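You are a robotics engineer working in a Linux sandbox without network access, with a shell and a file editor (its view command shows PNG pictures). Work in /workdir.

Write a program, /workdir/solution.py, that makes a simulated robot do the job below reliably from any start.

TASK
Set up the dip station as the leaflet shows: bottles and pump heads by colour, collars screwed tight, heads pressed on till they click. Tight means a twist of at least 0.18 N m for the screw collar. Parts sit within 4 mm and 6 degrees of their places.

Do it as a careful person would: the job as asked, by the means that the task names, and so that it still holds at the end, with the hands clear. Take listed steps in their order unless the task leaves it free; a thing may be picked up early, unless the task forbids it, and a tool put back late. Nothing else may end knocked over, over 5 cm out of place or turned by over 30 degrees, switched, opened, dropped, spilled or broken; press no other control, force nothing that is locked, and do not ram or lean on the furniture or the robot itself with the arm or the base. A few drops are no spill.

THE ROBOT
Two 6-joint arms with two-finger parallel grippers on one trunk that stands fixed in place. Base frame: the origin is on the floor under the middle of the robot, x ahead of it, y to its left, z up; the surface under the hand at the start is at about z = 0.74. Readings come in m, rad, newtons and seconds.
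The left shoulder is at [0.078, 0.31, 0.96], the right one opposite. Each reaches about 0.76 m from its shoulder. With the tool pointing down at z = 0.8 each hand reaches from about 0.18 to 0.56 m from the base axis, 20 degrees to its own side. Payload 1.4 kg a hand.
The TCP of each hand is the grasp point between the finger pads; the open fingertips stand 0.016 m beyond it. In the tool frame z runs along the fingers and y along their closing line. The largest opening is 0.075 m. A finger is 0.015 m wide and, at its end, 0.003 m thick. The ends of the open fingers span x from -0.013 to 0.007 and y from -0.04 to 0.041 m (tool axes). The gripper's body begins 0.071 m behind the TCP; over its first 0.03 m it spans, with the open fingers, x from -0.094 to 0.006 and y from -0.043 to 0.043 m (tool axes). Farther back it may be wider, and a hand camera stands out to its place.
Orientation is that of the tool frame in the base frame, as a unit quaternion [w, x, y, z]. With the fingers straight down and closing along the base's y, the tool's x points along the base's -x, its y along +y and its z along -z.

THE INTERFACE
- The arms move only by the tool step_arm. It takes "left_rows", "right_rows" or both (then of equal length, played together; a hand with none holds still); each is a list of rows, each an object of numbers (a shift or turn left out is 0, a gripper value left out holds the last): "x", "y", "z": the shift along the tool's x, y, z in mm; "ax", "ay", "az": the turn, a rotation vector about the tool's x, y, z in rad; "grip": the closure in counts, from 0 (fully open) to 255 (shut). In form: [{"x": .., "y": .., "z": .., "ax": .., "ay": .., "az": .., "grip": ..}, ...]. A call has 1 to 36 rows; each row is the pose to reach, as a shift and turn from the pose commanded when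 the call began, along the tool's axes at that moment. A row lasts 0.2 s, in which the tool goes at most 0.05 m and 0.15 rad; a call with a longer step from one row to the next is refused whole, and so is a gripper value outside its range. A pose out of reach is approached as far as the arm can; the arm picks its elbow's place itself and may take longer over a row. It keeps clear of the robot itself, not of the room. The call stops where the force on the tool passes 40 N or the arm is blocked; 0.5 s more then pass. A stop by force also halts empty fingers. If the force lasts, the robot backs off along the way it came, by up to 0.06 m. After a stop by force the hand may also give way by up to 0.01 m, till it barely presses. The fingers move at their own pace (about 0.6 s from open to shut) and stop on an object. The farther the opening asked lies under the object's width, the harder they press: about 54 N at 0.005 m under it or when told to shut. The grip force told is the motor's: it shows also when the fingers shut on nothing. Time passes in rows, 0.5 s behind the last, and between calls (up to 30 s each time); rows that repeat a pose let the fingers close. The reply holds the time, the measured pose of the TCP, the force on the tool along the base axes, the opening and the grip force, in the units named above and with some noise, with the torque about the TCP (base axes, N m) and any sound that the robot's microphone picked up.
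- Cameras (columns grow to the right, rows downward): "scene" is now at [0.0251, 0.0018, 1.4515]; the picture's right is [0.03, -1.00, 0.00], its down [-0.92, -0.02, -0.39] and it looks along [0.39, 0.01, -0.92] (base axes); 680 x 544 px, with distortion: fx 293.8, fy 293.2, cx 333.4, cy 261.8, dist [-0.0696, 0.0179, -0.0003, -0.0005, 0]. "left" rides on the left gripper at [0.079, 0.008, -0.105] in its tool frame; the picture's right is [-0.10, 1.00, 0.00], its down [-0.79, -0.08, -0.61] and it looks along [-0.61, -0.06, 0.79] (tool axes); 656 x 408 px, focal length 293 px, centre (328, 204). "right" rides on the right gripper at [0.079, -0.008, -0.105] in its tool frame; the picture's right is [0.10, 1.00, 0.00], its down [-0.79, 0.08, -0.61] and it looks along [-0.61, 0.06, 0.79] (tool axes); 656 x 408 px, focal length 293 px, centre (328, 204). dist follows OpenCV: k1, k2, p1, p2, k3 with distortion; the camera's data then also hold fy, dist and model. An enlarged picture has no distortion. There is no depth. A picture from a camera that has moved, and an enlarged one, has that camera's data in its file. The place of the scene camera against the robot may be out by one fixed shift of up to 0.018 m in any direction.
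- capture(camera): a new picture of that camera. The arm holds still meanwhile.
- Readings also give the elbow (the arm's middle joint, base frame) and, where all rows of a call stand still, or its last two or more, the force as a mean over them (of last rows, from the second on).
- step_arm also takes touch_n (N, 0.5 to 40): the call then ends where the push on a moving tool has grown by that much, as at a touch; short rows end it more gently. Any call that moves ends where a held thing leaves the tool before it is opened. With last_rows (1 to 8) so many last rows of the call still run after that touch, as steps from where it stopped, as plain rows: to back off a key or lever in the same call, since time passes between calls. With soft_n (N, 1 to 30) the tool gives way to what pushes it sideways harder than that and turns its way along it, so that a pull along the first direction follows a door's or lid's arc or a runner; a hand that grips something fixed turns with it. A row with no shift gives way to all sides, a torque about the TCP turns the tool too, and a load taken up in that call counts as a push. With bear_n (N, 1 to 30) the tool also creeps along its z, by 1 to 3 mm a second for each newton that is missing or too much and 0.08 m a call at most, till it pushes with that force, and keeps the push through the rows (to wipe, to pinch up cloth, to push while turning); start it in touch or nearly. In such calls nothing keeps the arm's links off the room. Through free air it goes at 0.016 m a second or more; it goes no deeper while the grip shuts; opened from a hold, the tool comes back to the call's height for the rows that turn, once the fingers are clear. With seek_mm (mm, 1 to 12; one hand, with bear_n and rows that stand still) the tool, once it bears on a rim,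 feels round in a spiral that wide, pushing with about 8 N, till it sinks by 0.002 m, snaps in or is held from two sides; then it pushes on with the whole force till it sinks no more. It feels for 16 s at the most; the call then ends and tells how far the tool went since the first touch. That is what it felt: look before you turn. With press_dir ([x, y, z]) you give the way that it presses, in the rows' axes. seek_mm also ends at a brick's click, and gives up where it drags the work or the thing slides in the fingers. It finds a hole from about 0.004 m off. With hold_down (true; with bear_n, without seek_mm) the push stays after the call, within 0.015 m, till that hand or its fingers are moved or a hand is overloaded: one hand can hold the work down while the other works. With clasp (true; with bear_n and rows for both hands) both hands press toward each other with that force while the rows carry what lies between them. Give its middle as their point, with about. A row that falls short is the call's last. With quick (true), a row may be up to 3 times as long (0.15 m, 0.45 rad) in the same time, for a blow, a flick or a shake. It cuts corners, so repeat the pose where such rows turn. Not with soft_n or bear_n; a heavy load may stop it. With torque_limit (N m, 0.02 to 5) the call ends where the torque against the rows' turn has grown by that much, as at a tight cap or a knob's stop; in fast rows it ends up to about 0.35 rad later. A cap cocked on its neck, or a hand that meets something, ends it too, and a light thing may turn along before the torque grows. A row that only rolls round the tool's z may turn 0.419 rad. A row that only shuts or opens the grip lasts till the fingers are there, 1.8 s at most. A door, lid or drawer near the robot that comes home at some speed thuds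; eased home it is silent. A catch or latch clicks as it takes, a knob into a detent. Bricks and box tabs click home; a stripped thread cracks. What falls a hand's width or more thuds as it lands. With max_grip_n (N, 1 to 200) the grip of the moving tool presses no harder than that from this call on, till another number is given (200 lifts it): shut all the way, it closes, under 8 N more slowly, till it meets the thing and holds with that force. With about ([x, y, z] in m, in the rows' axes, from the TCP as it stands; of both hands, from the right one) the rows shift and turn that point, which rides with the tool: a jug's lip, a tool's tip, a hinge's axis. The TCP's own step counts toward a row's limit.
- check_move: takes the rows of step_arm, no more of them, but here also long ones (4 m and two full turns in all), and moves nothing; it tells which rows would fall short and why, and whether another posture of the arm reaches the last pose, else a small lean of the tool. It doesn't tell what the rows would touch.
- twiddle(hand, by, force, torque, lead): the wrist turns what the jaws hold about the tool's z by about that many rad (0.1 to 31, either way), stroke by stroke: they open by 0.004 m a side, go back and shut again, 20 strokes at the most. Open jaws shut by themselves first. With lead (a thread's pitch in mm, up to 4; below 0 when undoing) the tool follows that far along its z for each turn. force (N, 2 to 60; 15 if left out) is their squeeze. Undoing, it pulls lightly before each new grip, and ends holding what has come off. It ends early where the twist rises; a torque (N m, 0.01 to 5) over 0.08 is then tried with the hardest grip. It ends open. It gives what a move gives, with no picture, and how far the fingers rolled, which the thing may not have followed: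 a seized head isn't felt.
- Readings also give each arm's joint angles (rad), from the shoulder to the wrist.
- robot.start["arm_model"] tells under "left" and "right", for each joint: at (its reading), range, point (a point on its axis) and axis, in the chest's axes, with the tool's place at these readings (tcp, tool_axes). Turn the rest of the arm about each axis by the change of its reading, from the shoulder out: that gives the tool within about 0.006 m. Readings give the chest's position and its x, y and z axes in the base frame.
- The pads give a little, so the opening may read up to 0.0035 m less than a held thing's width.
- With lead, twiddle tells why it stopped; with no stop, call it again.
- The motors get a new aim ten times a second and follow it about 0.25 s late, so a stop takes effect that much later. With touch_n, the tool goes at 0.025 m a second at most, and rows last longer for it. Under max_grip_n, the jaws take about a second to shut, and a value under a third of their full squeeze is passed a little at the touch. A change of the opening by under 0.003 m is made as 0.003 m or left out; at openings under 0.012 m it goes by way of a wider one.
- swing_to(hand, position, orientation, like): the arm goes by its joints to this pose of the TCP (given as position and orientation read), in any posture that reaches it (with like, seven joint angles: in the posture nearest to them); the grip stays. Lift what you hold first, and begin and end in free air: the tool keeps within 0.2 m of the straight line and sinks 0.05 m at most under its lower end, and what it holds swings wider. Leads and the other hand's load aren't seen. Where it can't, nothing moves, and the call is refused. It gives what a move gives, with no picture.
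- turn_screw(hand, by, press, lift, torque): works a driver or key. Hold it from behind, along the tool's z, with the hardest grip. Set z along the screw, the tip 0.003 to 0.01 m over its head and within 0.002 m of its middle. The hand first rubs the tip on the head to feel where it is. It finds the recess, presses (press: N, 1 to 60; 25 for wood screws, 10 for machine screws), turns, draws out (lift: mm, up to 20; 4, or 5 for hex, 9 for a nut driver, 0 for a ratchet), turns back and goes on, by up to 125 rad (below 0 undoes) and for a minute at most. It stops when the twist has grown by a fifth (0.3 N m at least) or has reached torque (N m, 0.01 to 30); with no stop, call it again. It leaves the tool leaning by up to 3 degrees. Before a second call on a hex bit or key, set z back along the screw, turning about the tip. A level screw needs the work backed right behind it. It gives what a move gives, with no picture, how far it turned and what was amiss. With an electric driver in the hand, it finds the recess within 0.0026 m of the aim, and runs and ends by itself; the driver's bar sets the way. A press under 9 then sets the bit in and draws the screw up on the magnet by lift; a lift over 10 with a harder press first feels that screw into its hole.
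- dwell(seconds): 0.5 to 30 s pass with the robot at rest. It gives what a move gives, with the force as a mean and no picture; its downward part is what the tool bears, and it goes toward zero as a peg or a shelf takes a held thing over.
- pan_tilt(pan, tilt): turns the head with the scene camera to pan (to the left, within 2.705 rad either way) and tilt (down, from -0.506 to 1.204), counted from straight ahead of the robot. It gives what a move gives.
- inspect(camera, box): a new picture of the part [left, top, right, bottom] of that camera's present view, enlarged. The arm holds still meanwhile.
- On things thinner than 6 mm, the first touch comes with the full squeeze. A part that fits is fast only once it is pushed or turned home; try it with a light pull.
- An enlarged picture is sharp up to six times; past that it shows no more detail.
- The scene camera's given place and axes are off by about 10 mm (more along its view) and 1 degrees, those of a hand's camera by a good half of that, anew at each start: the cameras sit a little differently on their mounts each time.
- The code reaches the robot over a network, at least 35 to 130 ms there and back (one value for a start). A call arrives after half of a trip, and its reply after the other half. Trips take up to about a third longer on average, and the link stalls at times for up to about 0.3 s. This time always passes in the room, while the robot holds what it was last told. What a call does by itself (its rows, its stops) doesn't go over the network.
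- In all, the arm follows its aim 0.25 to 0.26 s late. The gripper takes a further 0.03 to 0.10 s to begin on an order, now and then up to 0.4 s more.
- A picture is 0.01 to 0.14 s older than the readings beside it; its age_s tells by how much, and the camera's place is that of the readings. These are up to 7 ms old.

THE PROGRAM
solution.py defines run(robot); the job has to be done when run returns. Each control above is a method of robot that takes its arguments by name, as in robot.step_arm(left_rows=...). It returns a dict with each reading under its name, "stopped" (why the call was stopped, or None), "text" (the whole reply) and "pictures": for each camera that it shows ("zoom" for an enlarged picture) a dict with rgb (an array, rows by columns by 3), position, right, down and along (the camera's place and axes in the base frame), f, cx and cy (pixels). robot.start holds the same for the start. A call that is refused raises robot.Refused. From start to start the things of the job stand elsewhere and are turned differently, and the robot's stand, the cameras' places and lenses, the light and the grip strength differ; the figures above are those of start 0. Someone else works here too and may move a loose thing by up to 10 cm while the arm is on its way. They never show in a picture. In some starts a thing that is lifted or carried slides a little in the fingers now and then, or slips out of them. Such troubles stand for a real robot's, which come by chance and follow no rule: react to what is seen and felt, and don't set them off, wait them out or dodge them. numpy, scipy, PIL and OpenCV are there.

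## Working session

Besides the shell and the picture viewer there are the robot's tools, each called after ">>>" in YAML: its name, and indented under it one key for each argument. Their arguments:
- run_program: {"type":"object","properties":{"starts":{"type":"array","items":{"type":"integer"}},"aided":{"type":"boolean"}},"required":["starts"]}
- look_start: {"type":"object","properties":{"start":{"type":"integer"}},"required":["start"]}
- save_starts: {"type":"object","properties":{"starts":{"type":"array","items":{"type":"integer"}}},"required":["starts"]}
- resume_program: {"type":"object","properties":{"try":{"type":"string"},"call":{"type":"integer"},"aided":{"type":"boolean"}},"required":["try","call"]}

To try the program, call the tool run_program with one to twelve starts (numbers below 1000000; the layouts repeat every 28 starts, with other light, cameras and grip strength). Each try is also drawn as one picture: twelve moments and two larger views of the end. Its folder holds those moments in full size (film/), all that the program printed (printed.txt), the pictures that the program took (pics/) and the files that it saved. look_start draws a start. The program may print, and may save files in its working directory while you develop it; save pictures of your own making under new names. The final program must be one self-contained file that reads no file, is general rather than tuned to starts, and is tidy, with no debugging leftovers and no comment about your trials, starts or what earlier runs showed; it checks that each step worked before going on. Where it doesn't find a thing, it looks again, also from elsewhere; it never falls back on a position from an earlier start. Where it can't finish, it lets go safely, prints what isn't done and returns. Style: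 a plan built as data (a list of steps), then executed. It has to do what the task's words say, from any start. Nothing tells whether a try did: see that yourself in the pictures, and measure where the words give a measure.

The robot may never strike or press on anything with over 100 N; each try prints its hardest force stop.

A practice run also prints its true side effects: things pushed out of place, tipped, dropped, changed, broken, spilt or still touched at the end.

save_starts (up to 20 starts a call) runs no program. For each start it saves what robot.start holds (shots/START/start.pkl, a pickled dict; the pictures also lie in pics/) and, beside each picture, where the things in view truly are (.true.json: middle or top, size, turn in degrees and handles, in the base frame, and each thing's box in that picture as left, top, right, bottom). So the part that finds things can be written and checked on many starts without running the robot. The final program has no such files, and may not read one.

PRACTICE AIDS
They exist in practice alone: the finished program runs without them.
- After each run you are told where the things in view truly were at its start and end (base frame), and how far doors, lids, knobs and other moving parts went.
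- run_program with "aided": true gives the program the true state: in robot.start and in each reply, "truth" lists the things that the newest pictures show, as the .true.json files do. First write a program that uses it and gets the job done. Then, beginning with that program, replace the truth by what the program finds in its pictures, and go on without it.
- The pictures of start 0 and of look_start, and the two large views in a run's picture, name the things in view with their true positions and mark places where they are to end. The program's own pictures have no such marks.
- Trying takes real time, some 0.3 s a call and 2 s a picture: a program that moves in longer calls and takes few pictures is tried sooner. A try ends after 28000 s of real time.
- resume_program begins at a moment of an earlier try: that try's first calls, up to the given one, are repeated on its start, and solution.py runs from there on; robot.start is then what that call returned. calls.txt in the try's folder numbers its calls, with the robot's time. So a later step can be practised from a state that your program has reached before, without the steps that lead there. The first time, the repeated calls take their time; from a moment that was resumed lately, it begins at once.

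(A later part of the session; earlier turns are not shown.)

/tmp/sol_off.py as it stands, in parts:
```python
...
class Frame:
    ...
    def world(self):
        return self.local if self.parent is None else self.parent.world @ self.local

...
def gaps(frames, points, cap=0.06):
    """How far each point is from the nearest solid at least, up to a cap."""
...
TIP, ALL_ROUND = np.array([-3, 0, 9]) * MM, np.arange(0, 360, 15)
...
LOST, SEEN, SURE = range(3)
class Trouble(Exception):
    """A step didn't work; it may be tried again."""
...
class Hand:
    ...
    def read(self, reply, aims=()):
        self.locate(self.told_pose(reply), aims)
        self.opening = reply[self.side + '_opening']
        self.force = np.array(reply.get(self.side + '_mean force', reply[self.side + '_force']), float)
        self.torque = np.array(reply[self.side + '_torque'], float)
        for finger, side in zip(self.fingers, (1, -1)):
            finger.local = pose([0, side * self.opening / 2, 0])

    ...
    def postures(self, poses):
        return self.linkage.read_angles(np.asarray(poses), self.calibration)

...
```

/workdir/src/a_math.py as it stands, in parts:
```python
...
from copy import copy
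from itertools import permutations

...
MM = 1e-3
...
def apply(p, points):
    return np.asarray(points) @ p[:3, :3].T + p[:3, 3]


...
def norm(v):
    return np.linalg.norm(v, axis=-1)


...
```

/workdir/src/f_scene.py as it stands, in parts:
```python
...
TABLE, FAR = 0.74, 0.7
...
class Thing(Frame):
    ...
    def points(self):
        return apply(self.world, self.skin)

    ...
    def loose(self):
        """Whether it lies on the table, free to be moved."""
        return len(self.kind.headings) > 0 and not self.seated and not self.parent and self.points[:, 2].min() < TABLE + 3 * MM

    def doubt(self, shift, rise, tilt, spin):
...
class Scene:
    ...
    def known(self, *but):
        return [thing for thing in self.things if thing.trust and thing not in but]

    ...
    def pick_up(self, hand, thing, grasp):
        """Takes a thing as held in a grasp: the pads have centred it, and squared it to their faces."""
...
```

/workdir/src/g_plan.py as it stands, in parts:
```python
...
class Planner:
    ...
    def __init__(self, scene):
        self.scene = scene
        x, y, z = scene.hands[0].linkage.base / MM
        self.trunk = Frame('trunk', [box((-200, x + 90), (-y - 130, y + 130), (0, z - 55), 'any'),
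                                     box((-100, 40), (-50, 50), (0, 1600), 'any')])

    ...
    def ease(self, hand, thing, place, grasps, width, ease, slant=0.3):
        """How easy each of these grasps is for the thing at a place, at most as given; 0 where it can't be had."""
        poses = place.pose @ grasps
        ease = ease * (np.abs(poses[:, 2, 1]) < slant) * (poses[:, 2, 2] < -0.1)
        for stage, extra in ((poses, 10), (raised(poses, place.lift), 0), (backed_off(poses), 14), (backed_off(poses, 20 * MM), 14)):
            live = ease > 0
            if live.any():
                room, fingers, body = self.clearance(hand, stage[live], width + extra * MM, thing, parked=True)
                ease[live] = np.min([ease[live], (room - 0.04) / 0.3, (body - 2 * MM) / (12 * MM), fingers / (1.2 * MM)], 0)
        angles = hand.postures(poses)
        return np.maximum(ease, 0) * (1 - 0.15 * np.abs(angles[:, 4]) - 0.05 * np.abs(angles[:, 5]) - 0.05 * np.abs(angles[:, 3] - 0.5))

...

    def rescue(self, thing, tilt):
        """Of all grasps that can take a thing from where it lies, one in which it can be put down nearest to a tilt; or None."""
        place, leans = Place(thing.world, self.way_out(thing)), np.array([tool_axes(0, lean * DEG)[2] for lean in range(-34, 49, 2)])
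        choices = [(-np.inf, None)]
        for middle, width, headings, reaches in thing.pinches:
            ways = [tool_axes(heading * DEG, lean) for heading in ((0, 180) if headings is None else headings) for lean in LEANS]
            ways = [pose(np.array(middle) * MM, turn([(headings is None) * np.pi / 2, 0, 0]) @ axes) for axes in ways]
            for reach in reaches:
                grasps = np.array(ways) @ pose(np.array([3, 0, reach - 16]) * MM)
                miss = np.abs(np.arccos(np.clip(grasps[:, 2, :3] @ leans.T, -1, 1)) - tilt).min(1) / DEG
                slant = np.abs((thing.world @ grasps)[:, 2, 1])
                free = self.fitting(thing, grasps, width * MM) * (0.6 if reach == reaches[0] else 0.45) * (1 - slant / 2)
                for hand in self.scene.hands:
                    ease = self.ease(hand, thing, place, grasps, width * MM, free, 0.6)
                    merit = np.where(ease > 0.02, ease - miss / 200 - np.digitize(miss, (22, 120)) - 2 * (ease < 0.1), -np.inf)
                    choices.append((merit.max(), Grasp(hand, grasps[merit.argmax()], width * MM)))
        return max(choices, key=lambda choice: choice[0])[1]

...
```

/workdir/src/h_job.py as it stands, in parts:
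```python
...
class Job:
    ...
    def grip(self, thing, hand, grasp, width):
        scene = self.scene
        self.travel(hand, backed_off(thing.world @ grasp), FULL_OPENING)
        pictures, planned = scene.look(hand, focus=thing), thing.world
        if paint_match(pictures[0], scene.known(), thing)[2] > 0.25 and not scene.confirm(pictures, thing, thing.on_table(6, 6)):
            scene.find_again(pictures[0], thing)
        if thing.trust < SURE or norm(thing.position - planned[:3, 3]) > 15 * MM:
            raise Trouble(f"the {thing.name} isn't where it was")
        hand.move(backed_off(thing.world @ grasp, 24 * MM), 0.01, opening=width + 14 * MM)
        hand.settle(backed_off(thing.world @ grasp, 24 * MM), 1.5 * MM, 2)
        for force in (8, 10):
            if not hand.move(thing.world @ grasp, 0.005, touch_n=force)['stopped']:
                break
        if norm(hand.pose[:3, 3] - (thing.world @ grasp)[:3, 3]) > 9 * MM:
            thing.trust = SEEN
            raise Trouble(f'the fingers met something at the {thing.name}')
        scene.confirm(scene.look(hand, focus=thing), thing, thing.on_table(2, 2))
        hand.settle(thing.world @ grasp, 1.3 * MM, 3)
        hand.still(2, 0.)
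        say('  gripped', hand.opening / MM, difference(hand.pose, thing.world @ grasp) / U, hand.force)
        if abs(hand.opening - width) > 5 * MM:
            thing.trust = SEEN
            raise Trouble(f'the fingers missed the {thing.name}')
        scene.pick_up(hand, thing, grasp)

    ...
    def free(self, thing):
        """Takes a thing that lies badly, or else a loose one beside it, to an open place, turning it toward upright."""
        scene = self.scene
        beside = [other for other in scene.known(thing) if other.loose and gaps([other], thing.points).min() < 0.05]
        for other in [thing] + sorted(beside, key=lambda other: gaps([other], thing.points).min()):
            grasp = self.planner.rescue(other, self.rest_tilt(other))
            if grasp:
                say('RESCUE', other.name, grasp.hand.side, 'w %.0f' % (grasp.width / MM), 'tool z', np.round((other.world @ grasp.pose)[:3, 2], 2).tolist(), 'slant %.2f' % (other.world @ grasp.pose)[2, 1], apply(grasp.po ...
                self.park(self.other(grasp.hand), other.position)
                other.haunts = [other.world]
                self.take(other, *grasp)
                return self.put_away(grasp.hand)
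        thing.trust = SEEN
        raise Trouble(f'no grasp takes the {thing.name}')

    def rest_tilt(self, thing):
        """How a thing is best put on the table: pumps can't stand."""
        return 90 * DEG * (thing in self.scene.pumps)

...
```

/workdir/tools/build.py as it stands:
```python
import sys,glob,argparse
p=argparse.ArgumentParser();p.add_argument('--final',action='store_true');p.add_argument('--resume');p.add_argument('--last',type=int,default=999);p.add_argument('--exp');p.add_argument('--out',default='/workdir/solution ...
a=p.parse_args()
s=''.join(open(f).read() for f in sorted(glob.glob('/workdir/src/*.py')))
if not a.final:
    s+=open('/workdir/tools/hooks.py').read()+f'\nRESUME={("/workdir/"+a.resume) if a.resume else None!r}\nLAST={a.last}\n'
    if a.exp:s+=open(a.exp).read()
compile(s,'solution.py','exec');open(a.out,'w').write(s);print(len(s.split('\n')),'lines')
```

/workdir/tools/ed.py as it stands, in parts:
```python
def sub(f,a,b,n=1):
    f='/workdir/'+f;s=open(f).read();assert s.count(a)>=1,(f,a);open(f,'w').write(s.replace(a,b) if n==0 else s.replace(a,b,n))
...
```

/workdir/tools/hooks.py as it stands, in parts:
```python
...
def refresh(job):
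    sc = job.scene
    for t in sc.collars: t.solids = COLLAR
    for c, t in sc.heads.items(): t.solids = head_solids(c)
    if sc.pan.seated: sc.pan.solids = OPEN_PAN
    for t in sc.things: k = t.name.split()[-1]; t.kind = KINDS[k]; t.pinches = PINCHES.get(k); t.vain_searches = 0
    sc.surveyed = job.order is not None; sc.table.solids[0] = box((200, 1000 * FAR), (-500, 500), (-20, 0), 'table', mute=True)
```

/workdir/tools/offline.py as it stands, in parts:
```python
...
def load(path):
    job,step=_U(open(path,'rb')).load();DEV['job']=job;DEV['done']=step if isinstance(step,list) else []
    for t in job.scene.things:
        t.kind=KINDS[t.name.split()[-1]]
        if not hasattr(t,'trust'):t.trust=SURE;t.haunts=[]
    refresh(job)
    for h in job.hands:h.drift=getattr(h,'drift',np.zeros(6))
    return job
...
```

```bash
cd /workdir && grep -v "look \|robot: .* TOUCH\|stroke\|release \[\|twist" runs/043_start5/log.txt | cut -c1-200 | head -120
```

```text
[307 0s] STEP 10 screw a collar onto the left bottle
[307 0s] TRACK collar [ 440.1 -180.6  765. ]
[313 487s] IDENTIFIED collar 19 of 61 0.92 229 c0.68 True tilt 90 [-163.7  -91.6   19.2] err [-0.6 -1.5  1.2] yaw -5.7 tilt 90
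[313 487s] RESCUE collar right w 38 tool z [0.16, 0.08, -0.98] slant 0.00 [0.  0.  5.5]
[317 504s]   confirm collar True 0.92 96 w0.88 m1.00  moved [-0.2 -0.4 -0.5  0.5 -0.9  0.2] err [-0.4 -1.4  0.8] yaw -5.5 tilt 90
[321 510s]   confirm collar True 0.88 113 w0.83 m0.99  moved [ 0.1 -0.2 -0.5  0.1 -0.3  0.1] err [-0.3 -1.6  0.3] yaw -5.3 tilt 90
[324 515s]   gripped 36.9 [-0.2 -1.  -2.8 -0.5 -0.  -0.3] [-0.9 -0.6  6.2]
[326 517s]   found green head 0.67 22 w0.67 m0.91 g0.93 s1.00 [-153.7  -47.8    0.3    0.    -0.1  -48.5] err [-0.5 -0.5 -0.2] yaw -0.5 tilt 0 0.4s
[327 517s]   confirm collar True 0.93 118 w0.84 m0.98  moved [ 0.8  0.4 -0.8 -0.1  0.2 -0. ] err [-0.1 -0.6  0.4] yaw -6.1 tilt 91
[329 517s]   confirm collar True 0.78 190 w0.72 m0.98  moved [ 0.2  0.2 -0.1 -0.2  0.4 -0.1] err [-1.  -0.4  0.3] yaw -6.3 tilt 90
[330 521s] RELEASE collar [342.4   4.3 754.6] tilt 50 lean 50
[333 526s]   confirm collar True 0.62 173 w0.67 m0.94  moved [ 0.   0.1  0.1 -0.1  0.   0. ] err [-1.1  0.4 -0.8] yaw 5.4 tilt 51
[335 531s]   lowered [ 1.5  0.5 -0.3  0.3 -0.3 -0.3] [-0.2 -0.6  0.5]
[338 535s] TRACK collar [348.6  13.2 765. ]
[346 547s] IDENTIFIED collar 36 of 62 0.99 290 c0.62 True tilt 0 [-268.8    2.8    0.1] err [-1.8 -0.2  0.2] yaw -0.8 tilt 0
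[346 547s] HOP collar left lean 50 True [609.   72.8 862.1] tilt 0>0
[350 566s]   confirm collar True 1.00 82 w1.00 m1.00  moved [ 0.4 -0.1  0.   0.   0.  -0. ] err [-1.3 -0.2  0.2] yaw -0.8 tilt 0
[354 571s]   confirm collar True 0.91 90 w0.88 m0.97  moved [-0.2  0.2 -0.   0.   0.   0. ] err [-1.5 -0.   0.1] yaw -0.8 tilt 0
[355 574s]   gripped 36.9 [ 0.8 -1.6  1.   0.  -0.3  0.1] [-0.3  0.8  1.2]
[358 575s]   confirm collar True 0.84 80 w0.56 m0.97  moved [-0.  -0.   0.5 -0.1  0.  -0. ] err [-1.5  0.4  0. ] yaw -0.7 tilt 1
[359 578s]    robot: left stopped in row 5 (left hand): the held thing left the tool; the commanded pose is now the measured one 
[359 578s] TROUBLE the collar slipped out of the fingers
[364 583s] STEP 11 screw a collar onto the middle bottle
[364 583s] TRACK collar [403.1  13.7 765. ]
[372 596s] TRACK collar [350.  92. 761.]
[380 606s] IDENTIFIED collar 10 of 60 0.95 263 c0.64 True tilt 90 [-258.4  109.7   19.1] err [-1.4  0.   1.1] yaw -2.0 tilt 90
[380 606s] HOP collar right lean 50 True [608.  -13.2 862.1] tilt 0>0
[384 626s]   confirm collar True 0.95 72 w0.89 m1.00  moved [ 0. -0.  0. -0. -0.  0.] err [ 0.8 -0.3  0.3] yaw 3.3 tilt 0
[388 632s]   confirm collar True 0.68 54 w0.57 m0.94  moved [-0.  0.  0.  0.  0. -0.] err [ 0.7 -0.3  0.3] yaw 3.4 tilt 0
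[391 637s]   gripped 36.4 [ 0.8  0.2 -0.2 -0.1 -0.4 -0. ] [-0.6  0.   1.2]
[394 638s]   confirm collar True 0.74 52 w0.47 m0.91  moved [-0.2  0.1  0.9  0.2  0.5 -0. ] err [-0.9 -0.5  0.1] yaw 4.0 tilt 0
[397 645s]   confirm collar True 0.56 96 w0.61 m0.95  moved [ 0.3  0.2  0.1 -0.1  0.1  0. ] err [-0.5 -0.2  0.5] yaw 3.4 tilt 1
[397 645s]   line up [-1.8  1.6  8.8  0.3 -0.   0.3]
[401 650s]   confirm collar True 0.53 91 w0.52 m0.95  moved [ 0.  0. -0.  0. -0.  0.] err [-0.8 -0.5  1.1] yaw 4.0 tilt 1
[401 650s]   line up [ 1.8 -2.9  0.4 -0.1 -0.1 -0.1]
[404 652s]   confirm collar True 0.53 92 w0.54 m0.96  moved [-0.   0.  -0.   0.  -0.1  0. ] err [-1.  -0.1  0.2] yaw 4.1 tilt 1
[404 652s]   line up [-0.3  1.5 -1.4 -0.  -0.2 -0. ]
[408 657s]   confirm collar True 0.56 97 w0.45 m0.96  moved [-0.   0.   0.   0.  -0.1  0. ] err [-0.6  0.1  0.2] yaw 4.2 tilt 1
[408 657s]   line up [ 2.  -0.3 -1.4 -0.   0.   0.1]
[413 669s]   lowered [ 1.   0.7  7.8  0.1 -0.6 -0.3] [-1.3 -1.1  2.7]
[414 670s]   lowered [ 2.3  1.5  8.   0.3 -1.  -0.3] [-1.  -0.5  3.6]
[416 670s]   confirm collar True 0.60 88 w0.51 m0.93  moved [-0.2 -0.2 -0.1  0.1  0.1 -0. ] err [-0.6 -0.6 -0. ] yaw 3.9 tilt 0
[416 670s]   line up [ 2.1  2.  -9.7  0.3 -0.9 -0.2]
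[419 673s]   confirm collar True 0.55 77 w0.54 m0.94  moved [ 0.3  0.1 -0.1 -0.   0.1  0. ] err [-0.5 -0.3  0.3] yaw 4.0 tilt 1
[419 673s]   line up [ 1.  -1.9  0.6 -0.5 -0.1 -0.1]
[423 678s]   confirm collar True 0.60 89 w0.56 m0.95  moved [ 0.2  0.1 -0.  -0.   0.1  0. ] err [-0.5  0.3  0.3] yaw 4.3 tilt 1
[423 678s]   line up [ 0.   0.8 -0.4  0.   0.4  0.2]
[424 681s]   lowered [ 2.4  0.6  7.7  0.1 -0.4 -0.2] [-2.5 -1.7  0.4]
[425 682s]   lowered [ 4.5  1.5  7.8  0.5 -1.1 -0.3] [-2.8 -2.2  0. ]
[430 686s]   confirm collar True 0.87 128 w0.87 m1.00  moved [-5.3 -2.   0.1  0.2 -0.2 -0. ] err [ 0.4 -0.2  0.7] yaw 3.8 tilt 0
[430 686s] HUNG [  0.4   0.4 116.1   0.4  -0.2 -45.2]
[430 686s] ARC right 50.0 50.0 -20.0
[435 691s]   confirm collar True 0.92 130 w0.80 m1.00  moved [-0.1  0.1 -0.  -0.   0.2  0. ] err [ 0.3 -0.1  0.6] yaw 3.8 tilt 0
[438 696s]   confirm collar True 0.90 64 w0.84 m1.00  moved [-0.  -0.  -0.1 -0.2  0.1  0. ] err [ 0.3 -0.2  0.6] yaw 3.8 tilt 0
[443 706s]   confirm collar True 0.93 66 w0.93 m0.99  moved [ 0.   0.1 -0.2 -0.1  0.2  0. ] err [ 1.2 -0.1  0.9] yaw -0.6 tilt 0
[449 718s]   confirm collar True 0.86 60 w0.83 m1.00  moved [-0.  -0.   0.1 -0.2  0.1  0. ] err [1.  0.8 0.4] yaw 6.4 tilt 0
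[454 728s]   confirm collar True 0.85 60 w0.86 m1.00  moved [-0.1  0.1 -0.  -0.2  0.1 -0. ] err [-0.1 -0.1  0.8] yaw -1.6 tilt 0
[460 739s]   confirm collar True 0.89 64 w0.80 m1.00  moved [-0.1  0.1 -0.1 -0.1  0.1 -0. ] err [ 1.  -0.   0.1] yaw 5.4 tilt 0
[466 751s]   confirm collar True 0.90 64 w0.93 m1.00  moved [ 0.  -0.   0.1 -0.2  0.1  0. ] err [ 1.1 -0.3  0.7] yaw -2.6 tilt 0
[471 760s]   confirm collar True 0.88 64 w0.86 m1.00  moved [ 0.   0.  -0.1 -0.1  0.2 -0. ] err [ 1.1 -0.2 -0. ] yaw 5.4 tilt 0
[477 772s]   confirm collar True 0.90 63 w0.85 m1.00  moved [-0.1  0.1  0.1 -0.2  0.1  0. ] err [-0.  -0.1  0.6] yaw -2.6 tilt 0
[482 783s]   confirm collar True 0.92 66 w0.91 m1.00  moved [-0.   0.1 -0.1 -0.1  0.1 -0. ] err [-0.  -0.1  0.9] yaw 4.4 tilt 0
[488 794s]   confirm collar True 0.82 59 w0.77 m1.00  moved [-0.1  0.1  0.1 -0.2  0.1  0. ] err [ 0.8 -0.2  0.5] yaw -3.6 tilt 0
[494 806s]   confirm collar True 0.93 66 w0.85 m0.99  moved [-0.1  0.1 -0.1 -0.2  0.1  0. ] err [-0.1  0.9  0.8] yaw 3.4 tilt 0
[496 811s]    robot: right stopped in row 15 (right hand): the torque grew by the amount asked; the commanded pose is now the measured one 
[500 815s]   confirm collar True 0.93 65 w0.81 m0.99  moved [-0.1  0.1 -0.1 -0.1  0.1 -0. ] err [-0.1 -0.1  0.5] yaw 3.4 tilt 0
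[528 847s]   confirm collar True 0.77 55 w0.66 m1.00  moved [-0.1  0.  -0.1 -0.2  0.1  0. ] err [-0.1 -0.2  0.5] yaw -5.6 tilt 0
[543 863s]   confirm collar True 0.92 133 w0.83 m1.00  moved [ 0.2  0.1 -0.1  0.2  0.2 -0. ] err [ 0.2 -0.1  0.5] yaw -3.6 tilt 0
[544 863s] TIGHT [  0.4   0.2 110.   -0.    0.2 -88.7] [(-91.0, 0), (-51.0, 0), (-55.0, 0)]
[544 863s] STEP 12 screw a collar onto the right bottle
[544 863s] HOP collar right lean 40 True [605.9 -98.7 862. ] tilt 0>0
[548 870s]   confirm collar True 0.99 80 w0.96 m1.00  moved [ 0. -0. -0.  0. -0.  0.] err [-0.3 -0.6  0.3] yaw 4.4 tilt 0
[551 874s]   confirm collar True 0.86 85 w0.74 m0.98  moved [ 0. -0. -0.  0. -0.  0.] err [-0.3 -0.6  0.3] yaw 4.4 tilt 0
[554 880s]   gripped 36.7 [-0.2 -0.6 -0.9 -0.2  0.1 -0.4] [-1.4 -0.7  1.1]
[557 881s]   confirm collar True 0.83 73 w0.80 m0.96  moved [ 0.2  0.1  0.6 -0.1  0.1 -0. ] err [-1.  -1.1  0.9] yaw 2.8 tilt 0
[560 886s]   confirm collar True 0.65 124 w0.80 m0.98  moved [ 0.5  0.2 -0.2 -0.   0.3  0. ] err [-0.1 -0.3  0.9] yaw 2.7 tilt 1
[560 886s]   line up [-0.2  0.9  9.3  0.1  0.6  0.6]
[566 894s]   confirm collar True 0.65 125 w0.84 m0.98  moved [ 0.3  0.1 -0.3 -0.1  0.   0. ] err [0.2 0.2 1.5] yaw 2.8 tilt 0
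[566 894s]   line up [ 1.1 -3.6 -0.1 -0.   0.  -0.4]
[569 897s]   confirm collar True 0.65 125 w0.78 m0.98  moved [ 0.1  0.1 -0.   0.  -0.   0. ] err [ 0.4 -1.3  0.3] yaw 3.3 tilt 1
[569 897s]   line up [-0.6  1.9 -2.3 -0.1  0.4  0.2]
[573 901s]   confirm collar True 0.64 123 w0.82 m0.97  moved [ 0.2  0.1 -0.2 -0.  -0.   0. ] err [ 0.1 -0.7  1.1] yaw 3.0 tilt 0
[573 901s]   line up [ 1.  -2.5 -0.5 -0.  -0.1 -0.1]
[577 911s]   lowered [ 3.7  2.5 16.   0.3 -0.7 -0.1] [-2.5 -2.3 -0.1]
[578 912s]   lowered [ 4.3  2.8 15.   0.4 -1.  -0.1] [-3.5 -1.1  0. ]
[580 912s]   confirm collar True 0.67 108 w0.70 m0.96  moved [-0.1 -0.2 -0.1  0.   0.  -0. ] err [-0.1 -0.6 -0.5] yaw 2.1 tilt 0
[580 912s]   line up [ 4.8  2.5 -1.1  0.5 -1.1 -0. ]
[585 919s]   confirm collar True 0.66 111 w0.71 m0.97  moved [ 0.1 -0.   0.  -0.1  0.1 -0. ] err [-0.1 -0.3  0.3] yaw 2.8 tilt 2
[585 919s]   line up [ 0.5 -1.2 -1.3 -0.3  0.5 -0.4]
[592 928s]   confirm collar True 0.67 113 w0.68 m0.96  moved [ 0.2 -0.1  0.  -0.   0.1 -0. ] err [ 0.5 -0.2  0.6] yaw 2.2 tilt 1
[592 928s]   line up [-0.8 -0.  -1.   0.1  0.1  0.1]
[593 932s]   lowered [ 2.3  0.9  7.   0.2 -0.4 -0.1] [-1.5 -0.9  0.9]
[594 933s]   lowered [ 2.9  0.9  6.7  0.2 -0.6 -0.2] [-3.2 -2.1 -0.1]
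[599 937s]   confirm collar True 0.92 135 w0.92 m1.00  moved [-3.7 -1.4  0.2  0.1 -0.1  0. ] err [0.4 0.2 0.6] yaw 1.0 tilt 0
[599 937s] HUNG [  0.9   0.9 116.2   0.   -0.2 -30.3]
[599 937s] ARC right 50.0 70.0 -30.000000000000004
[602 942s]   confirm collar True 0.92 132 w0.84 m1.00  moved [-0.1  0.  -0.   0.   0.1 -0. ] err [0.4 0.3 0.6] yaw 1.0 tilt 0
[605 948s]   confirm collar True 0.85 61 w0.89 m1.00  moved [ 0.  -0.1 -0.  -0.1  0.1  0. ] err [0.3 0.2 0.6] yaw 0.9 tilt 0
[610 960s]   confirm collar True 0.89 65 w0.89 m0.99  moved [ 0.1 -0.1 -0.  -0.1  0.1 -0. ] err [ 0.1 -0.4  0.8] yaw -5.7 tilt 0
[616 974s]   confirm collar True 0.93 66 w0.86 m0.99  moved [ 0.1 -0.1  0.1 -0.2  0.1  0. ] err [ 0.1 -0.3  1.1] yaw -0.7 tilt 0
[621 986s]   confirm collar True 0.92 65 w0.90 m0.99  moved [ 0.1 -0.  -0.1 -0.2  0.1  0. ] err [-0.9 -0.2  0.2] yaw 5.3 tilt 0
[627 999s]   confirm collar True 0.85 61 w0.79 m1.00 WIDE 0.92 65 w0.93 m1.00 moved [-0.  -0.3 -0.1 -0.6  0.4 -0. ] err [ 0.  -0.4  0.3] yaw -4.7 tilt 0
[633 1013s]   confirm collar True 0.89 62 w0.90 m1.00  moved [-0.1 -0.   0.  -0.2 -0.   0. ] err [-0.1 -0.2  0.6] yaw 0.3 tilt 0
[639 1026s]   confirm collar True 0.90 64 w0.91 m0.99  moved [ 0.  -0.1  0.1 -0.2 -0.   0. ] err [-1.  -0.3  0.9] yaw 5.3 tilt 0
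[644 1038s]   confirm collar True 0.96 68 w0.93 m0.98  moved [-0.1 -0.  -0.1 -0.2 -0.   0. ] err [-0.2 -0.2  1.1] yaw -3.7 tilt 0
[647 1046s]    robot: right stopped in row 16 (right hand): the torque grew by the amount asked; the commanded pose is now the measured one 
[651 1050s]   confirm collar True 0.89 63 w0.87 m0.98  moved [-0.  -0.   0.  -0.2  0.  -0. ] err [-0.1 -0.2  0.5] yaw -4.7 tilt 0
[671 1072s]   confirm collar True 0.92 65 w0.93 m1.00  moved [ 0.  -0.1 -0.1 -0.3  0.2 -0. ] err [-0.  -0.2  0.4] yaw 2.3 tilt 0
[694 1098s]   confirm collar True 0.92 66 w0.85 m0.99  moved [-0.  -0.1  0.  -0.1  0.   0. ] err [-0.1 -0.3  0.5] yaw -6.7 tilt 0
[712 1116s]   confirm collar True 0.91 125 w0.86 m1.00  moved [ 0.4  0.4 -0.   0.   0.1 -0. ] err [0.3 1.2 0.5] yaw -4.7 tilt 0
[713 1116s] TIGHT [  0.8   0.7 110.    0.2  -0.1   1.7] [(-90.0, 0), (-34.0, 0), (-159.0, 0)]
[713 1116s] STEP 10 screw a collar onto the left bottle
[713 1116s] RESCUE collar right w 38 tool z [0.6, 0.48, -0.64] slant -0.00 [0.  0.  5.5]
[717 1125s]   confirm collar True 0.88 86 w0.89 m0.93  moved [-0.   0.1 -0.2  0.2 -0.3  0.2] err [-1.2  0.7  0.4] yaw -2.1 tilt 90
[721 1130s]   confirm collar True 0.94 92 w0.89 m0.90  moved [-0.   0.  -0.1  0.  -0.   0. ] err [-1.2  0.7  0.3] yaw -2.1 tilt 90
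[722 1132s]   gripped 36.9 [ 0.9 -0.2  1.7  0.4  0.2  0.2] [-0.5 -0.1  1.2]
[725 1134s]   confirm collar True 0.88 90 w0.79 m0.82  moved [-0.3 -0.2 -0.1 -0.   0.  -0. ] err [-1.1  0.8  0.4] yaw -3.3 tilt 90
[727 1134s]   confirm collar True 0.71 189 w0.57 m0.83  moved [ 0.1 -0.1 -0.1 -0.3  0.3 -0.2] err [-1.2  0.5  0.6] yaw -3.1 tilt 90
[728 1137s] RELEASE collar [339.2  98.8 744.3] tilt 1 lean 40
[732 1150s]   confirm collar True 0.84 207 w0.77 m1.00  moved [-0.2 -0.1  0.7 -0.1  0.   0. ] err [-1.2  0.1  0.2] yaw -3.4 tilt 0
```

```bash
cd /workdir && python tools/build.py --resume runs/042_start5/ck_0423.pkl && cat > tools/lg.sh <<'EOF'
#!/bin/bash
# key lines of a log
grep "STEP\|TRACK\|IDENT\|RESCUE\|RELEASE\|HOP\|TROUBLE\|Error\|LEFT\|not in\|thud\|left the tool\|40 N\|blocked\|crack\|False\|Traceback" $1/log.txt | cut -c1-${W:-170}
EOF
chmod +x tools/lg.sh
```

```text
2193 lines
```

>>> resume_program:
  try: "042_start5"
  call: 423
  aided: true

```text
start 5: the program ran to its end; ended at 1503 s after 475 calls; force stops 0; side effects: none; picture: runs/044_start5/film.png
truly, at the start (base frame, m): drip pan middle [0.381, 0.24, 0.752], turned -94.0 degrees; red dip bottle middle [0.556, 0.313, 0.801], turned -92.0 degrees; pump middle [0.628, -0.24, 0.826], turned -90.0 degrees; yellow dip bottle middle [0.538, 0.24, 0.801], turned -106.0 degrees; pump middle [0.628, -0.3, 0.826], turned -90.0 degrees; green dip bottle middle [0.471, 0.397, 0.801], turned -76.0 degrees; pump middle [0.628, -0.36, 0.826], turned -90.0 degrees; screw collar middle [0.508, -0.179, 0.749], turned -108.0 degrees; red pump head middle [0.356, -0.151, 0.752], turned 165.0 degrees; screw collar middle [0.562, -0.272, 0.749], turned -104.0 degrees; yellow pump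 head middle [0.345, -0.252, 0.752], turned -156.0 degrees; screw collar middle [0.561, -0.377, 0.749], turned -77.0 degrees; green pump head middle [0.442, -0.04, 0.752], turned -141.0 degrees
truly, at the end (base frame, m): drip pan middle [0.54, -0.001, 0.758], turned -90.0 degrees; red dip bottle middle [0.608, 0.085, 0.807], turned -91.0 degrees; pump middle [0.608, 0.085, 0.834], turned -53.0 degrees; yellow dip bottle middle [0.609, 0.0, 0.807], turned -90.0 degrees; pump middle [0.61, 0.001, 0.834], turned -60.0 degrees; green dip bottle middle [0.608, -0.085, 0.807], turned -91.0 degrees; pump middle [0.608, -0.085, 0.834], turned -21.0 degrees; screw collar middle [0.608, -0.085, 0.865], turned -130.0 degrees; red pump head middle [0.539, 0.07, 0.76], turned 121.0 degrees; screw collar middle [0.608, 0.085, 0.865], turned 78.0 degrees; yellow pump head middle [0.547, -0.041, 0.766], turned 107.0 degrees; screw collar middle [0.543, -0.078, 0.759], turned 101.0 degrees; green pump head middle [0.442, -0.037, 0.752], turned -140.0 degrees; leaflet middle [0.745, 0.317, 0.873], turned -84.0 degrees
screw a collar onto the middle bottle: the fingers met something at the collar
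screw a collar onto the middle bottle: the fingers met something at the collar
screw a collar onto the middle bottle: the fingers met something at the collar
screw a collar onto the middle bottle: the fingers met something at the collar
screw a collar onto the middle bottle: the fingers met something at the collar
screw a collar onto the middle bottle: no grasp takes the collar
screw a collar onto the middle bottle: no grasp takes the collar
left: 5
```

```bash
cd /workdir; tools/lg.sh runs/044_start5 | head -150
```

```text
[423 0s] STEP 10 screw a collar onto the left bottle
[423 0s] TRACK collar [ 440.1 -180.6  765. ]
[429 649s] IDENTIFIED collar 61 of 121 0.92 227 c0.69 True tilt 90 [-164.8  -92.5   19.1] err [-1.8 -2.3  1.1] yaw -4.3 tilt 90
[429 649s] TRACK collar [565.1 -34.8 765. ]
[435 678s] IDENTIFIED collar 1 of 147 0.83 187 c-0.05 False tilt 1 [-67.2 -78.2  10.3] err [-0.4 -0.3  0.3] yaw 3.9 tilt 0
[435 678s] TRACK collar [ 475.4 -191.8  765. ]
[441 706s] IDENTIFIED collar 45 of 61 0.99 247 c0.72 True tilt 0 [-100.9 -179.7    0.3] err [-0.9 -0.7  0.3] yaw -2.6 tilt 0
[441 706s] TRACK red head [557.5  27.4 765. ]
[451 735s] IDENTIFIED red head 8 of 120 0.58 186 c0.66 False tilt 83 [-81.1  52.8  23.5] err [-1.2 -0.5  1.4] yaw 70.6 tilt 84
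[451 735s] TRACK yellow head [603.5 -10.  765. ]
[459 768s] IDENTIFIED yellow head 23 of 120 0.85 217 c0.62 False tilt 41 [-71.1 -54.6  18.7] err [ 2.1 -1.5 -3.2] yaw 9.6 tilt 41
[459 768s] RESCUE collar right w 38 tool z [-0.1, 0.24, -0.97] slant 0.26 [0.  0.  5.5]
[474 818s] RELEASE collar [345.5 -57.  752.2] tilt 40 lean 50
[477 822s]   confirm collar False 0.33 83 w0.29 m0.88  moved [0. 0. 0. 0. 0. 0.] err [-1.1  0.1 -0.9] yaw -4.7 tilt 41
[481 829s] TRACK collar [345.8 -55.2 765. ]
[489 841s] IDENTIFIED collar 45 of 62 0.99 287 c0.65 True tilt 0 [-268.6  -57.4   -0.2] err [-1.6 -1.4 -0.1] yaw 2.7 tilt 0
[489 841s] HOP collar left lean 50 True [609.2  72.7 862.1] tilt 0>0
[631 1068s] STEP 11 screw a collar onto the middle bottle
[631 1068s] RESCUE collar right w 38 tool z [0.02, 0.0, -1.0] slant -0.01 [ 0.   0.  16.5]
[640 1089s] TROUBLE the fingers met something at the collar
[645 1094s] STEP 12 screw a collar onto the right bottle
[645 1094s] HOP collar right lean 40 True [605.9 -98.2 862.2] tilt 0>0
[814 1343s] STEP 11 screw a collar onto the middle bottle
[814 1343s] RESCUE collar right w 38 tool z [0.01, -0.0, -1.0] slant -0.00 [ 0.   0.  16.5]
[822 1360s] TROUBLE the fingers met something at the collar
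[827 1366s] STEP 11 screw a collar onto the middle bottle
[827 1366s] TRACK collar [539.2 -89.9 765. ]
[833 1375s] IDENTIFIED collar 2 of 2 0.96 179 c-0.05 False tilt 1 [-66.3 -78.5  10.7] err [-0.4 -0.5  0.7] yaw 3.7 tilt 0
[833 1375s] RESCUE collar right w 38 tool z [0.01, 0.0, -1.0] slant -0.01 [ 0.   0.  16.5]
[841 1396s] TROUBLE the fingers met something at the collar
[846 1401s] STEP 11 screw a collar onto the middle bottle
[846 1401s] TRACK collar [540.4 -89.8 765. ]
[852 1413s] IDENTIFIED collar 2 of 2 0.96 181 c-0.03 False tilt 1 [-66.3 -78.5  10.8] err [-0.5 -0.5  0.8] yaw 3.7 tilt 0
[852 1413s] RESCUE collar right w 38 tool z [0.01, 0.0, -1.0] slant -0.01 [ 0.   0.  16.5]
[858 1428s] TROUBLE the fingers met something at the collar
[863 1434s] STEP 11 screw a collar onto the middle bottle
[863 1434s] TRACK collar [540.5 -89.9 765. ]
[869 1446s] IDENTIFIED collar 2 of 2 0.94 176 c-0.04 False tilt 1 [-66.7 -78.7  10.7] err [-0.9 -0.7  0.8] yaw 3.7 tilt 0
[869 1446s] RESCUE collar right w 38 tool z [0.02, -0.0, -1.0] slant -0.01 [ 0.   0.  16.5]
[875 1464s] TROUBLE the fingers met something at the collar
[880 1470s] STEP 11 screw a collar onto the middle bottle
[880 1470s] TRACK collar [540.2 -90.  765. ]
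[886 1482s] IDENTIFIED collar 2 of 2 0.95 183 c-0.04 False tilt 1 [-66.1 -78.5  11. ] err [-1.3 -0.5  1.1] yaw 3.7 tilt 0
[886 1482s] TROUBLE no grasp takes the collar
[888 1488s] STEP 11 screw a collar onto the middle bottle
[888 1488s] TRACK collar [540.2 -90.  765. ]
[894 1496s] IDENTIFIED collar 2 of 2 0.93 178 c-0.03 False tilt 1 [-66.  -78.5  10.9] err [-1.1 -0.5  0.9] yaw 3.7 tilt 0
[894 1496s] TROUBLE no grasp takes the collar
[896 1501s] STEP 16 take the hands clear
[898 1503s] LEFT ['screw a collar onto the middle bottle', 'press the head onto the middle pump', 'press the head onto the left pump', 'press the head onto the right pump
```

```bash
cd /workdir && awk -F'[][ ]' '$2>=631 && $2<=645 || $2>=833 && $2<=846' runs/044_start5/log.txt | cut -c1-220; ls runs/044_start5/ov_06[3-4]* runs/044_start5/ov_08[3-4]*
```

```text
[631 1068s] TIGHT [  0.1  -0.4 110.    0.1   0.1 -88.8] [(-91.0, 0), (-53.0, 0), (78.0, 0)]
[631 1068s] STEP 11 screw a collar onto the middle bottle
[631 1068s] RESCUE collar right w 38 tool z [0.02, 0.0, -1.0] slant -0.01 [ 0.   0.  16.5]
[633 1074s]   look left  0.70 594 [-0.3  0.4 -0.3 -0.2  0.1  0.1]  0.1s
[635 1080s]   look right  0.77 984 [-0.4  0.7 -0.6 -0.2  0.2  0.3]  0.7s
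[635 1080s]   confirm collar True 0.81 74 w0.75 m0.94  moved [-0. -0. -0.  0.  0.  0.] err [-0.1 -0.3  0.4] yaw 3.8 tilt 0
[639 1087s]    robot: right stopped in row 6 (right hand): TOUCH 
[640 1089s]    robot: right stopped in row 4 (right hand): TOUCH 
[640 1089s] TROUBLE the fingers met something at the collar
[645 1094s] STEP 12 screw a collar onto the right bottle
[645 1094s] HOP collar right lean 40 True [605.9 -98.2 862.2] tilt 0>0
[833 1375s]   look right zoom 0.76 1465 [ 1.2 -0.  -0.2 -0.   0.1 -0.1]  0.2s
[833 1375s] IDENTIFIED collar 2 of 2 0.96 179 c-0.05 False tilt 1 [-66.3 -78.5  10.7] err [-0.4 -0.5  0.7] yaw 3.7 tilt 0
[833 1375s] RESCUE collar right w 38 tool z [0.01, 0.0, -1.0] slant -0.01 [ 0.   0.  16.5]
[836 1387s]   look right  0.74 780 [ 1.1 -0.9 -0.1 -0.3  0.2  0.2]  0.8s
[836 1387s]   confirm collar True 0.82 72 w0.73 m0.91  moved [0.3 0.3 0.1 0.2 0.6 0. ] err [ 0.  -0.3  0.9] yaw 3.7 tilt 0
[840 1394s]    robot: right stopped in row 5 (right hand): TOUCH 
[841 1396s]    robot: right stopped in row 3 (right hand): TOUCH 
[841 1396s] TROUBLE the fingers met something at the collar
[846 1401s] STEP 11 screw a collar onto the middle bottle
[846 1401s] TRACK collar [540.4 -89.8 765. ]
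runs/044_start5/ov_0630_l.jpg
runs/044_start5/ov_0630_r.jpg
runs/044_start5/ov_0633_l.jpg
runs/044_start5/ov_0635_r.jpg
runs/044_start5/ov_0647_l.jpg
runs/044_start5/ov_0649_r.jpg
runs/044_start5/ov_0830_r.jpg
runs/044_start5/ov_0832_r.jpg
runs/044_start5/ov_0833_a.jpg
runs/044_start5/ov_0833_b.jpg
runs/044_start5/ov_0833_r.jpg
runs/044_start5/ov_0836_r.jpg
runs/044_start5/ov_0848_r.jpg
runs/044_start5/ov_0849_r.jpg
```

View /workdir/runs/044_start5/ov_0836_r.jpg

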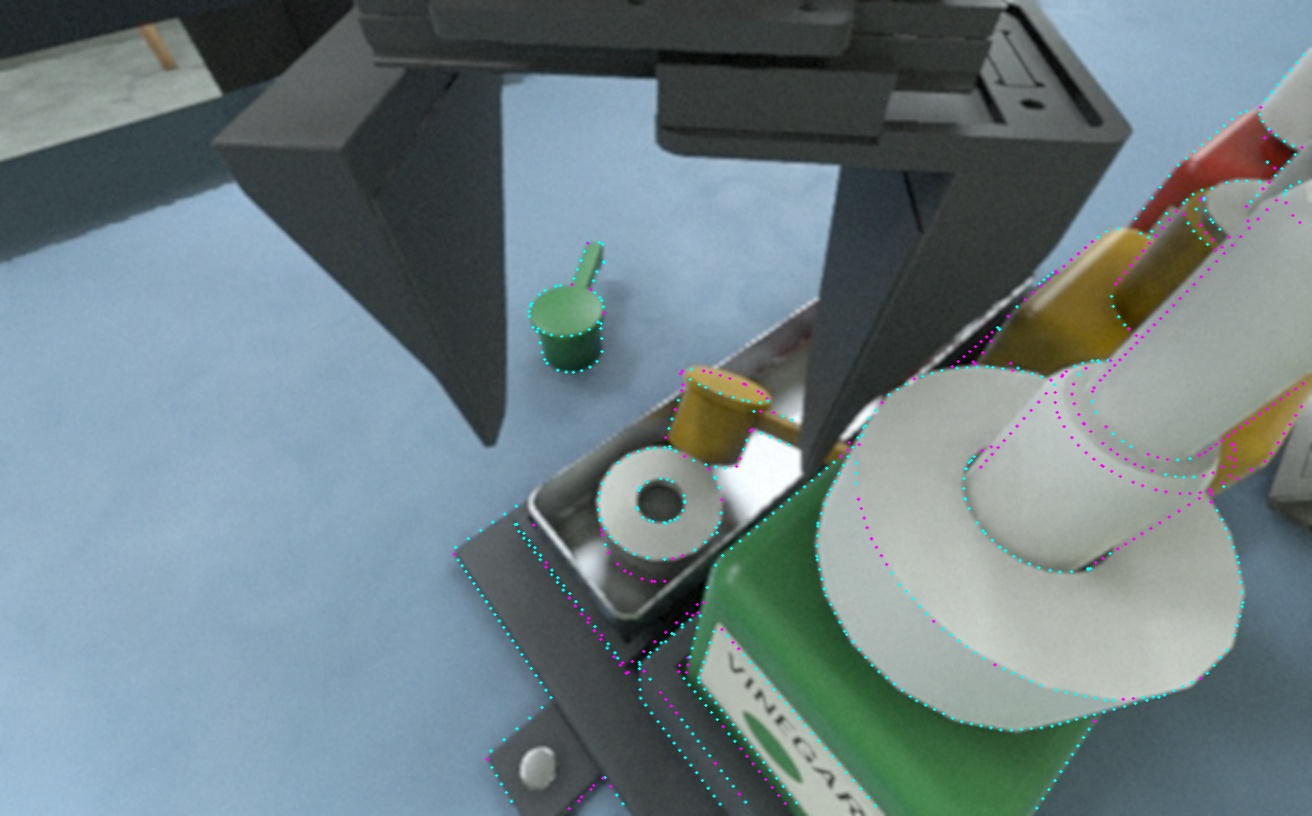

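```bash
cd /workdir && cat > /tmp/a1.py <<'EOF'
import pickle,numpy as np
np.set_printoptions(precision=1,suppress=True,linewidth=200)
L=pickle.load(open('runs/044_start5/log.pkl','rb'))
for l in L:
    if 634<=l['call']<=642 or 835<=l['call']<=843: print(l['call'],l['name'],l['pose'][:3,3]*1e3,l['pose'][:3,1].round(2),l['force'],round(l['opening']*1e3,1),l['args'])
EOF
python /tmp/a1.py
```

```text
634 step_arm [536.6 -88.  817.7] [-0.7 -0.7 -0. ] [-3.3 -1.6 -0.5] 74.6 {}
635 capture [536.6 -88.  817.7] [-0.7 -0.7 -0. ] [-3.3 -1.6 -0.5] 74.6 {'camera': 'right'}
636 step_arm [540.  -94.3 800.5] [-0.7 -0.7 -0. ] [1.2 0.4 0.8] 51.7 {}
637 step_arm [540.8 -93.3 799.5] [-0.7 -0.7 -0. ] [-1.   0.   1.1] 51.7 {}
638 step_arm [540.  -92.2 799.9] [-0.7 -0.7 -0. ] [-0.2  0.   0.8] 51.7 {}
639 step_arm [540.2 -94.7 786.6] [-0.7 -0.7 -0. ] [-0.5  0.8  3.5] 51.7 {'touch_n': 8}
640 step_arm [540.1 -94.8 786. ] [-0.7 -0.7 -0. ] [-2.8 -1.2  2.5] 51.7 {'touch_n': 10}
641 step_arm [540.1 -94.8 786. ] [-0.7 -0.7 -0. ] [-2.8 -1.1  2.6] 51.7 {}
642 step_arm [541.4 -93.6 785.2] [-0.7 -0.7 -0. ] [1.  1.5 4.3] 61.6 {}
835 step_arm [539.2 -93.9 821.6] [-0.7 -0.7 -0. ] [-3.1 -1.7 -0.2] 74.9 {}
836 capture [539.2 -93.9 821.6] [-0.7 -0.7 -0. ] [-3.1 -1.7 -0.2] 74.9 {'camera': 'right'}
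837 step_arm [547.6 -88.3 800.2] [-0.7 -0.7 -0. ] [-3.7 -2.   0.4] 52.0 {}
838 step_arm [540.  -94.7 800.4] [-0.7 -0.7  0. ] [-1.6 -0.4  1.2] 52.0 {}
839 step_arm [542.7 -90.9 799.7] [-0.7 -0.7 -0. ] [-3.  -1.7 -0.2] 52.0 {}
840 step_arm [545.9 -91.6 788.8] [-0.7 -0.7 -0. ] [-2.5 -2.5  0.1] 52.0 {'touch_n': 8}
841 step_arm [546.5 -91.9 787. ] [-0.7 -0.7 -0. ] [-4.  -2.3 -0.3] 52.0 {'touch_n': 10}
842 step_arm [546.5 -91.9 786.9] [-0.7 -0.7 -0. ] [-3.3 -1.6  0.2] 52.0 {}
843 step_arm [546.  -92.2 785.8] [-0.7 -0.7 -0. ] [-1.6 -0.7  0.3] 61.9 {}
```

```bash
cd /workdir && cat > /tmp/e1.py <<'EOF'
exec(open('/workdir/tools/ed.py').read())
sub('src/f_scene.py','''        """Whether it lies on the table, free to be moved."""
        return len(self.kind.headings) > 0 and not self.seated and not self.parent and self.points[:, 2].min() < TABLE + 3 * MM
''','''        """Whether it lies about, free to be moved. A tall thing off the table is in a pocket or a hole."""
        return len(self.kind.headings) > 0 and not self.seated and not self.parent and \\
            (self.kind.height < 50 * MM or self.points[:, 2].min() < TABLE + 3 * MM)
''')
sub('src/g_plan.py','''        self.scene = scene
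''','''        self.scene, self.failed = scene, []
''')
sub('src/g_plan.py','''        angles = hand.postures(poses)
        return np.maximum(ease, 0) * (1 - 0.15''','''        for failed in self.failed:
            ease[(norm(poses[:, :3, 3] - failed[:3, 3]) < 15 * MM) & (np.sum(poses[:, :3, :3] * failed[:3, :3], (1, 2)) > 2.85)] *= 0.3
        angles = hand.postures(poses)
        return np.maximum(ease, 0) * (1 - 0.15''')
sub('src/g_plan.py','''    def rescue(self, thing, tilt):
        """Of all grasps that can take a thing from where it lies, one in which it can be put down nearest to a tilt; or None."""''',
'''    def rescue(self, thing, tilt, least):
        """Of the grasps that take a thing from where it lies with at least this ease, one in which it can be put down
        nearest to a tilt; or None."""''')
sub('src/g_plan.py','''np.where(ease > 0.02, ease - miss / 200 - np.digitize(miss, (22, 120)) - 2 * (ease < 0.1), -np.inf)''','''np.where(ease > least, ease - miss / 200 - np.digitize(miss, (22, 120)), -np.inf)''')
sub('src/h_job.py','''        beside = [other for other in scene.known(thing) if other.loose and gaps([other], thing.points).min() < 0.05]
        for other in [thing] + sorted(beside, key=lambda other: gaps([other], thing.points).min()):
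            grasp = self.planner.rescue(other, self.rest_tilt(other))
''','''        apart = lambda other: gaps([other], thing.points).min()
        beside = sorted((other for other in scene.known(thing) if other.loose and apart(other) < 0.05), key=apart)
        for least, other in product((0.15, 0.03), [thing] + beside):
            grasp = self.planner.rescue(other, self.rest_tilt(other), least)
''')
sub('src/a_math.py','import permutations','import permutations, product')
sub('src/h_job.py','''            thing.trust = SEEN
            raise Trouble(f'the fingers met something at the {thing.name}')
''','''            self.give_up_grasp(thing, grasp, 'met something at')
''')
sub('src/h_job.py','''            thing.trust = SEEN
            raise Trouble(f'the fingers missed the {thing.name}')
        scene.pick_up(hand, thing, grasp)
''','''            self.give_up_grasp(thing, grasp, 'missed')
        scene.pick_up(hand, thing, grasp)

    def give_up_grasp(self, thing, grasp, mishap):
        thing.trust = SEEN
        self.planner.failed.append(thing.world @ grasp)
        raise Trouble(f'the fingers {mishap} the {thing.name}')
''')
sub('tools/hooks.py','''    sc = job.scene
    for t in sc.collars''','''    sc = job.scene; job.planner.failed = getattr(job.planner, 'failed', [])
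    for t in sc.collars''')
EOF
python /tmp/e1.py; cat > /tmp/a1.py <<'EOF'
exec(open('/workdir/tools/offline.py').read())
job=load('runs/044_start5/ck_0631.pkl');sc=job.scene
for t in [sc.collars[1],sc.heads['yellow'],sc.heads['red']]:
    for least in (.3,.15,.03):
        t0=time.time();g=job.planner.rescue(t,0,least)
        print(t.name,least,g and (g.hand.side,g.width,(t.world@g.pose)[:3,2].round(2).tolist(),(t.world@g.pose)[:3,1].round(2).tolist(),apply(g.pose,TIP)/MM),round(time.time()-t0,1))
EOF
python /tmp/a1.py
```

```text
collar 0.3 ('right', 0.0376, [0.02, 0.0, -1.0], [-0.72, -0.69, -0.01], array([ 0. ,  0. , 16.5])) 1.0
collar 0.15 ('right', 0.0376, [0.02, 0.0, -1.0], [-0.72, -0.69, -0.01], array([ 0. ,  0. , 16.5])) 0.9
collar 0.03 ('right', 0.0376, [0.02, 0.0, -1.0], [-0.72, -0.69, -0.01], array([ 0. ,  0. , 16.5])) 0.9
yellow head 0.3 ('left', 0.028, [0.53, -0.65, -0.54], [0.47, 0.76, -0.44], array([ 0.,  0., 15.])) 1.3
yellow head 0.15 ('left', 0.028, [0.53, -0.65, -0.54], [0.47, 0.76, -0.44], array([ 0.,  0., 15.])) 1.2
yellow head 0.03 ('left', 0.028, [0.53, -0.65, -0.54], [0.47, 0.76, -0.44], array([ 0.,  0., 15.])) 1.1
red head 0.3 ('left', 0.028, [0.44, 0.06, -0.89], [-0.04, 1.0, 0.05], array([0., 0., 5.])) 0.9
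red head 0.15 ('left', 0.028, [0.44, 0.06, -0.89], [-0.04, 1.0, 0.05], array([0., 0., 5.])) 1.1
red head 0.03 ('left', 0.028, [0.44, 0.06, -0.89], [-0.04, 1.0, 0.05], array([0., 0., 5.])) 1.0
```

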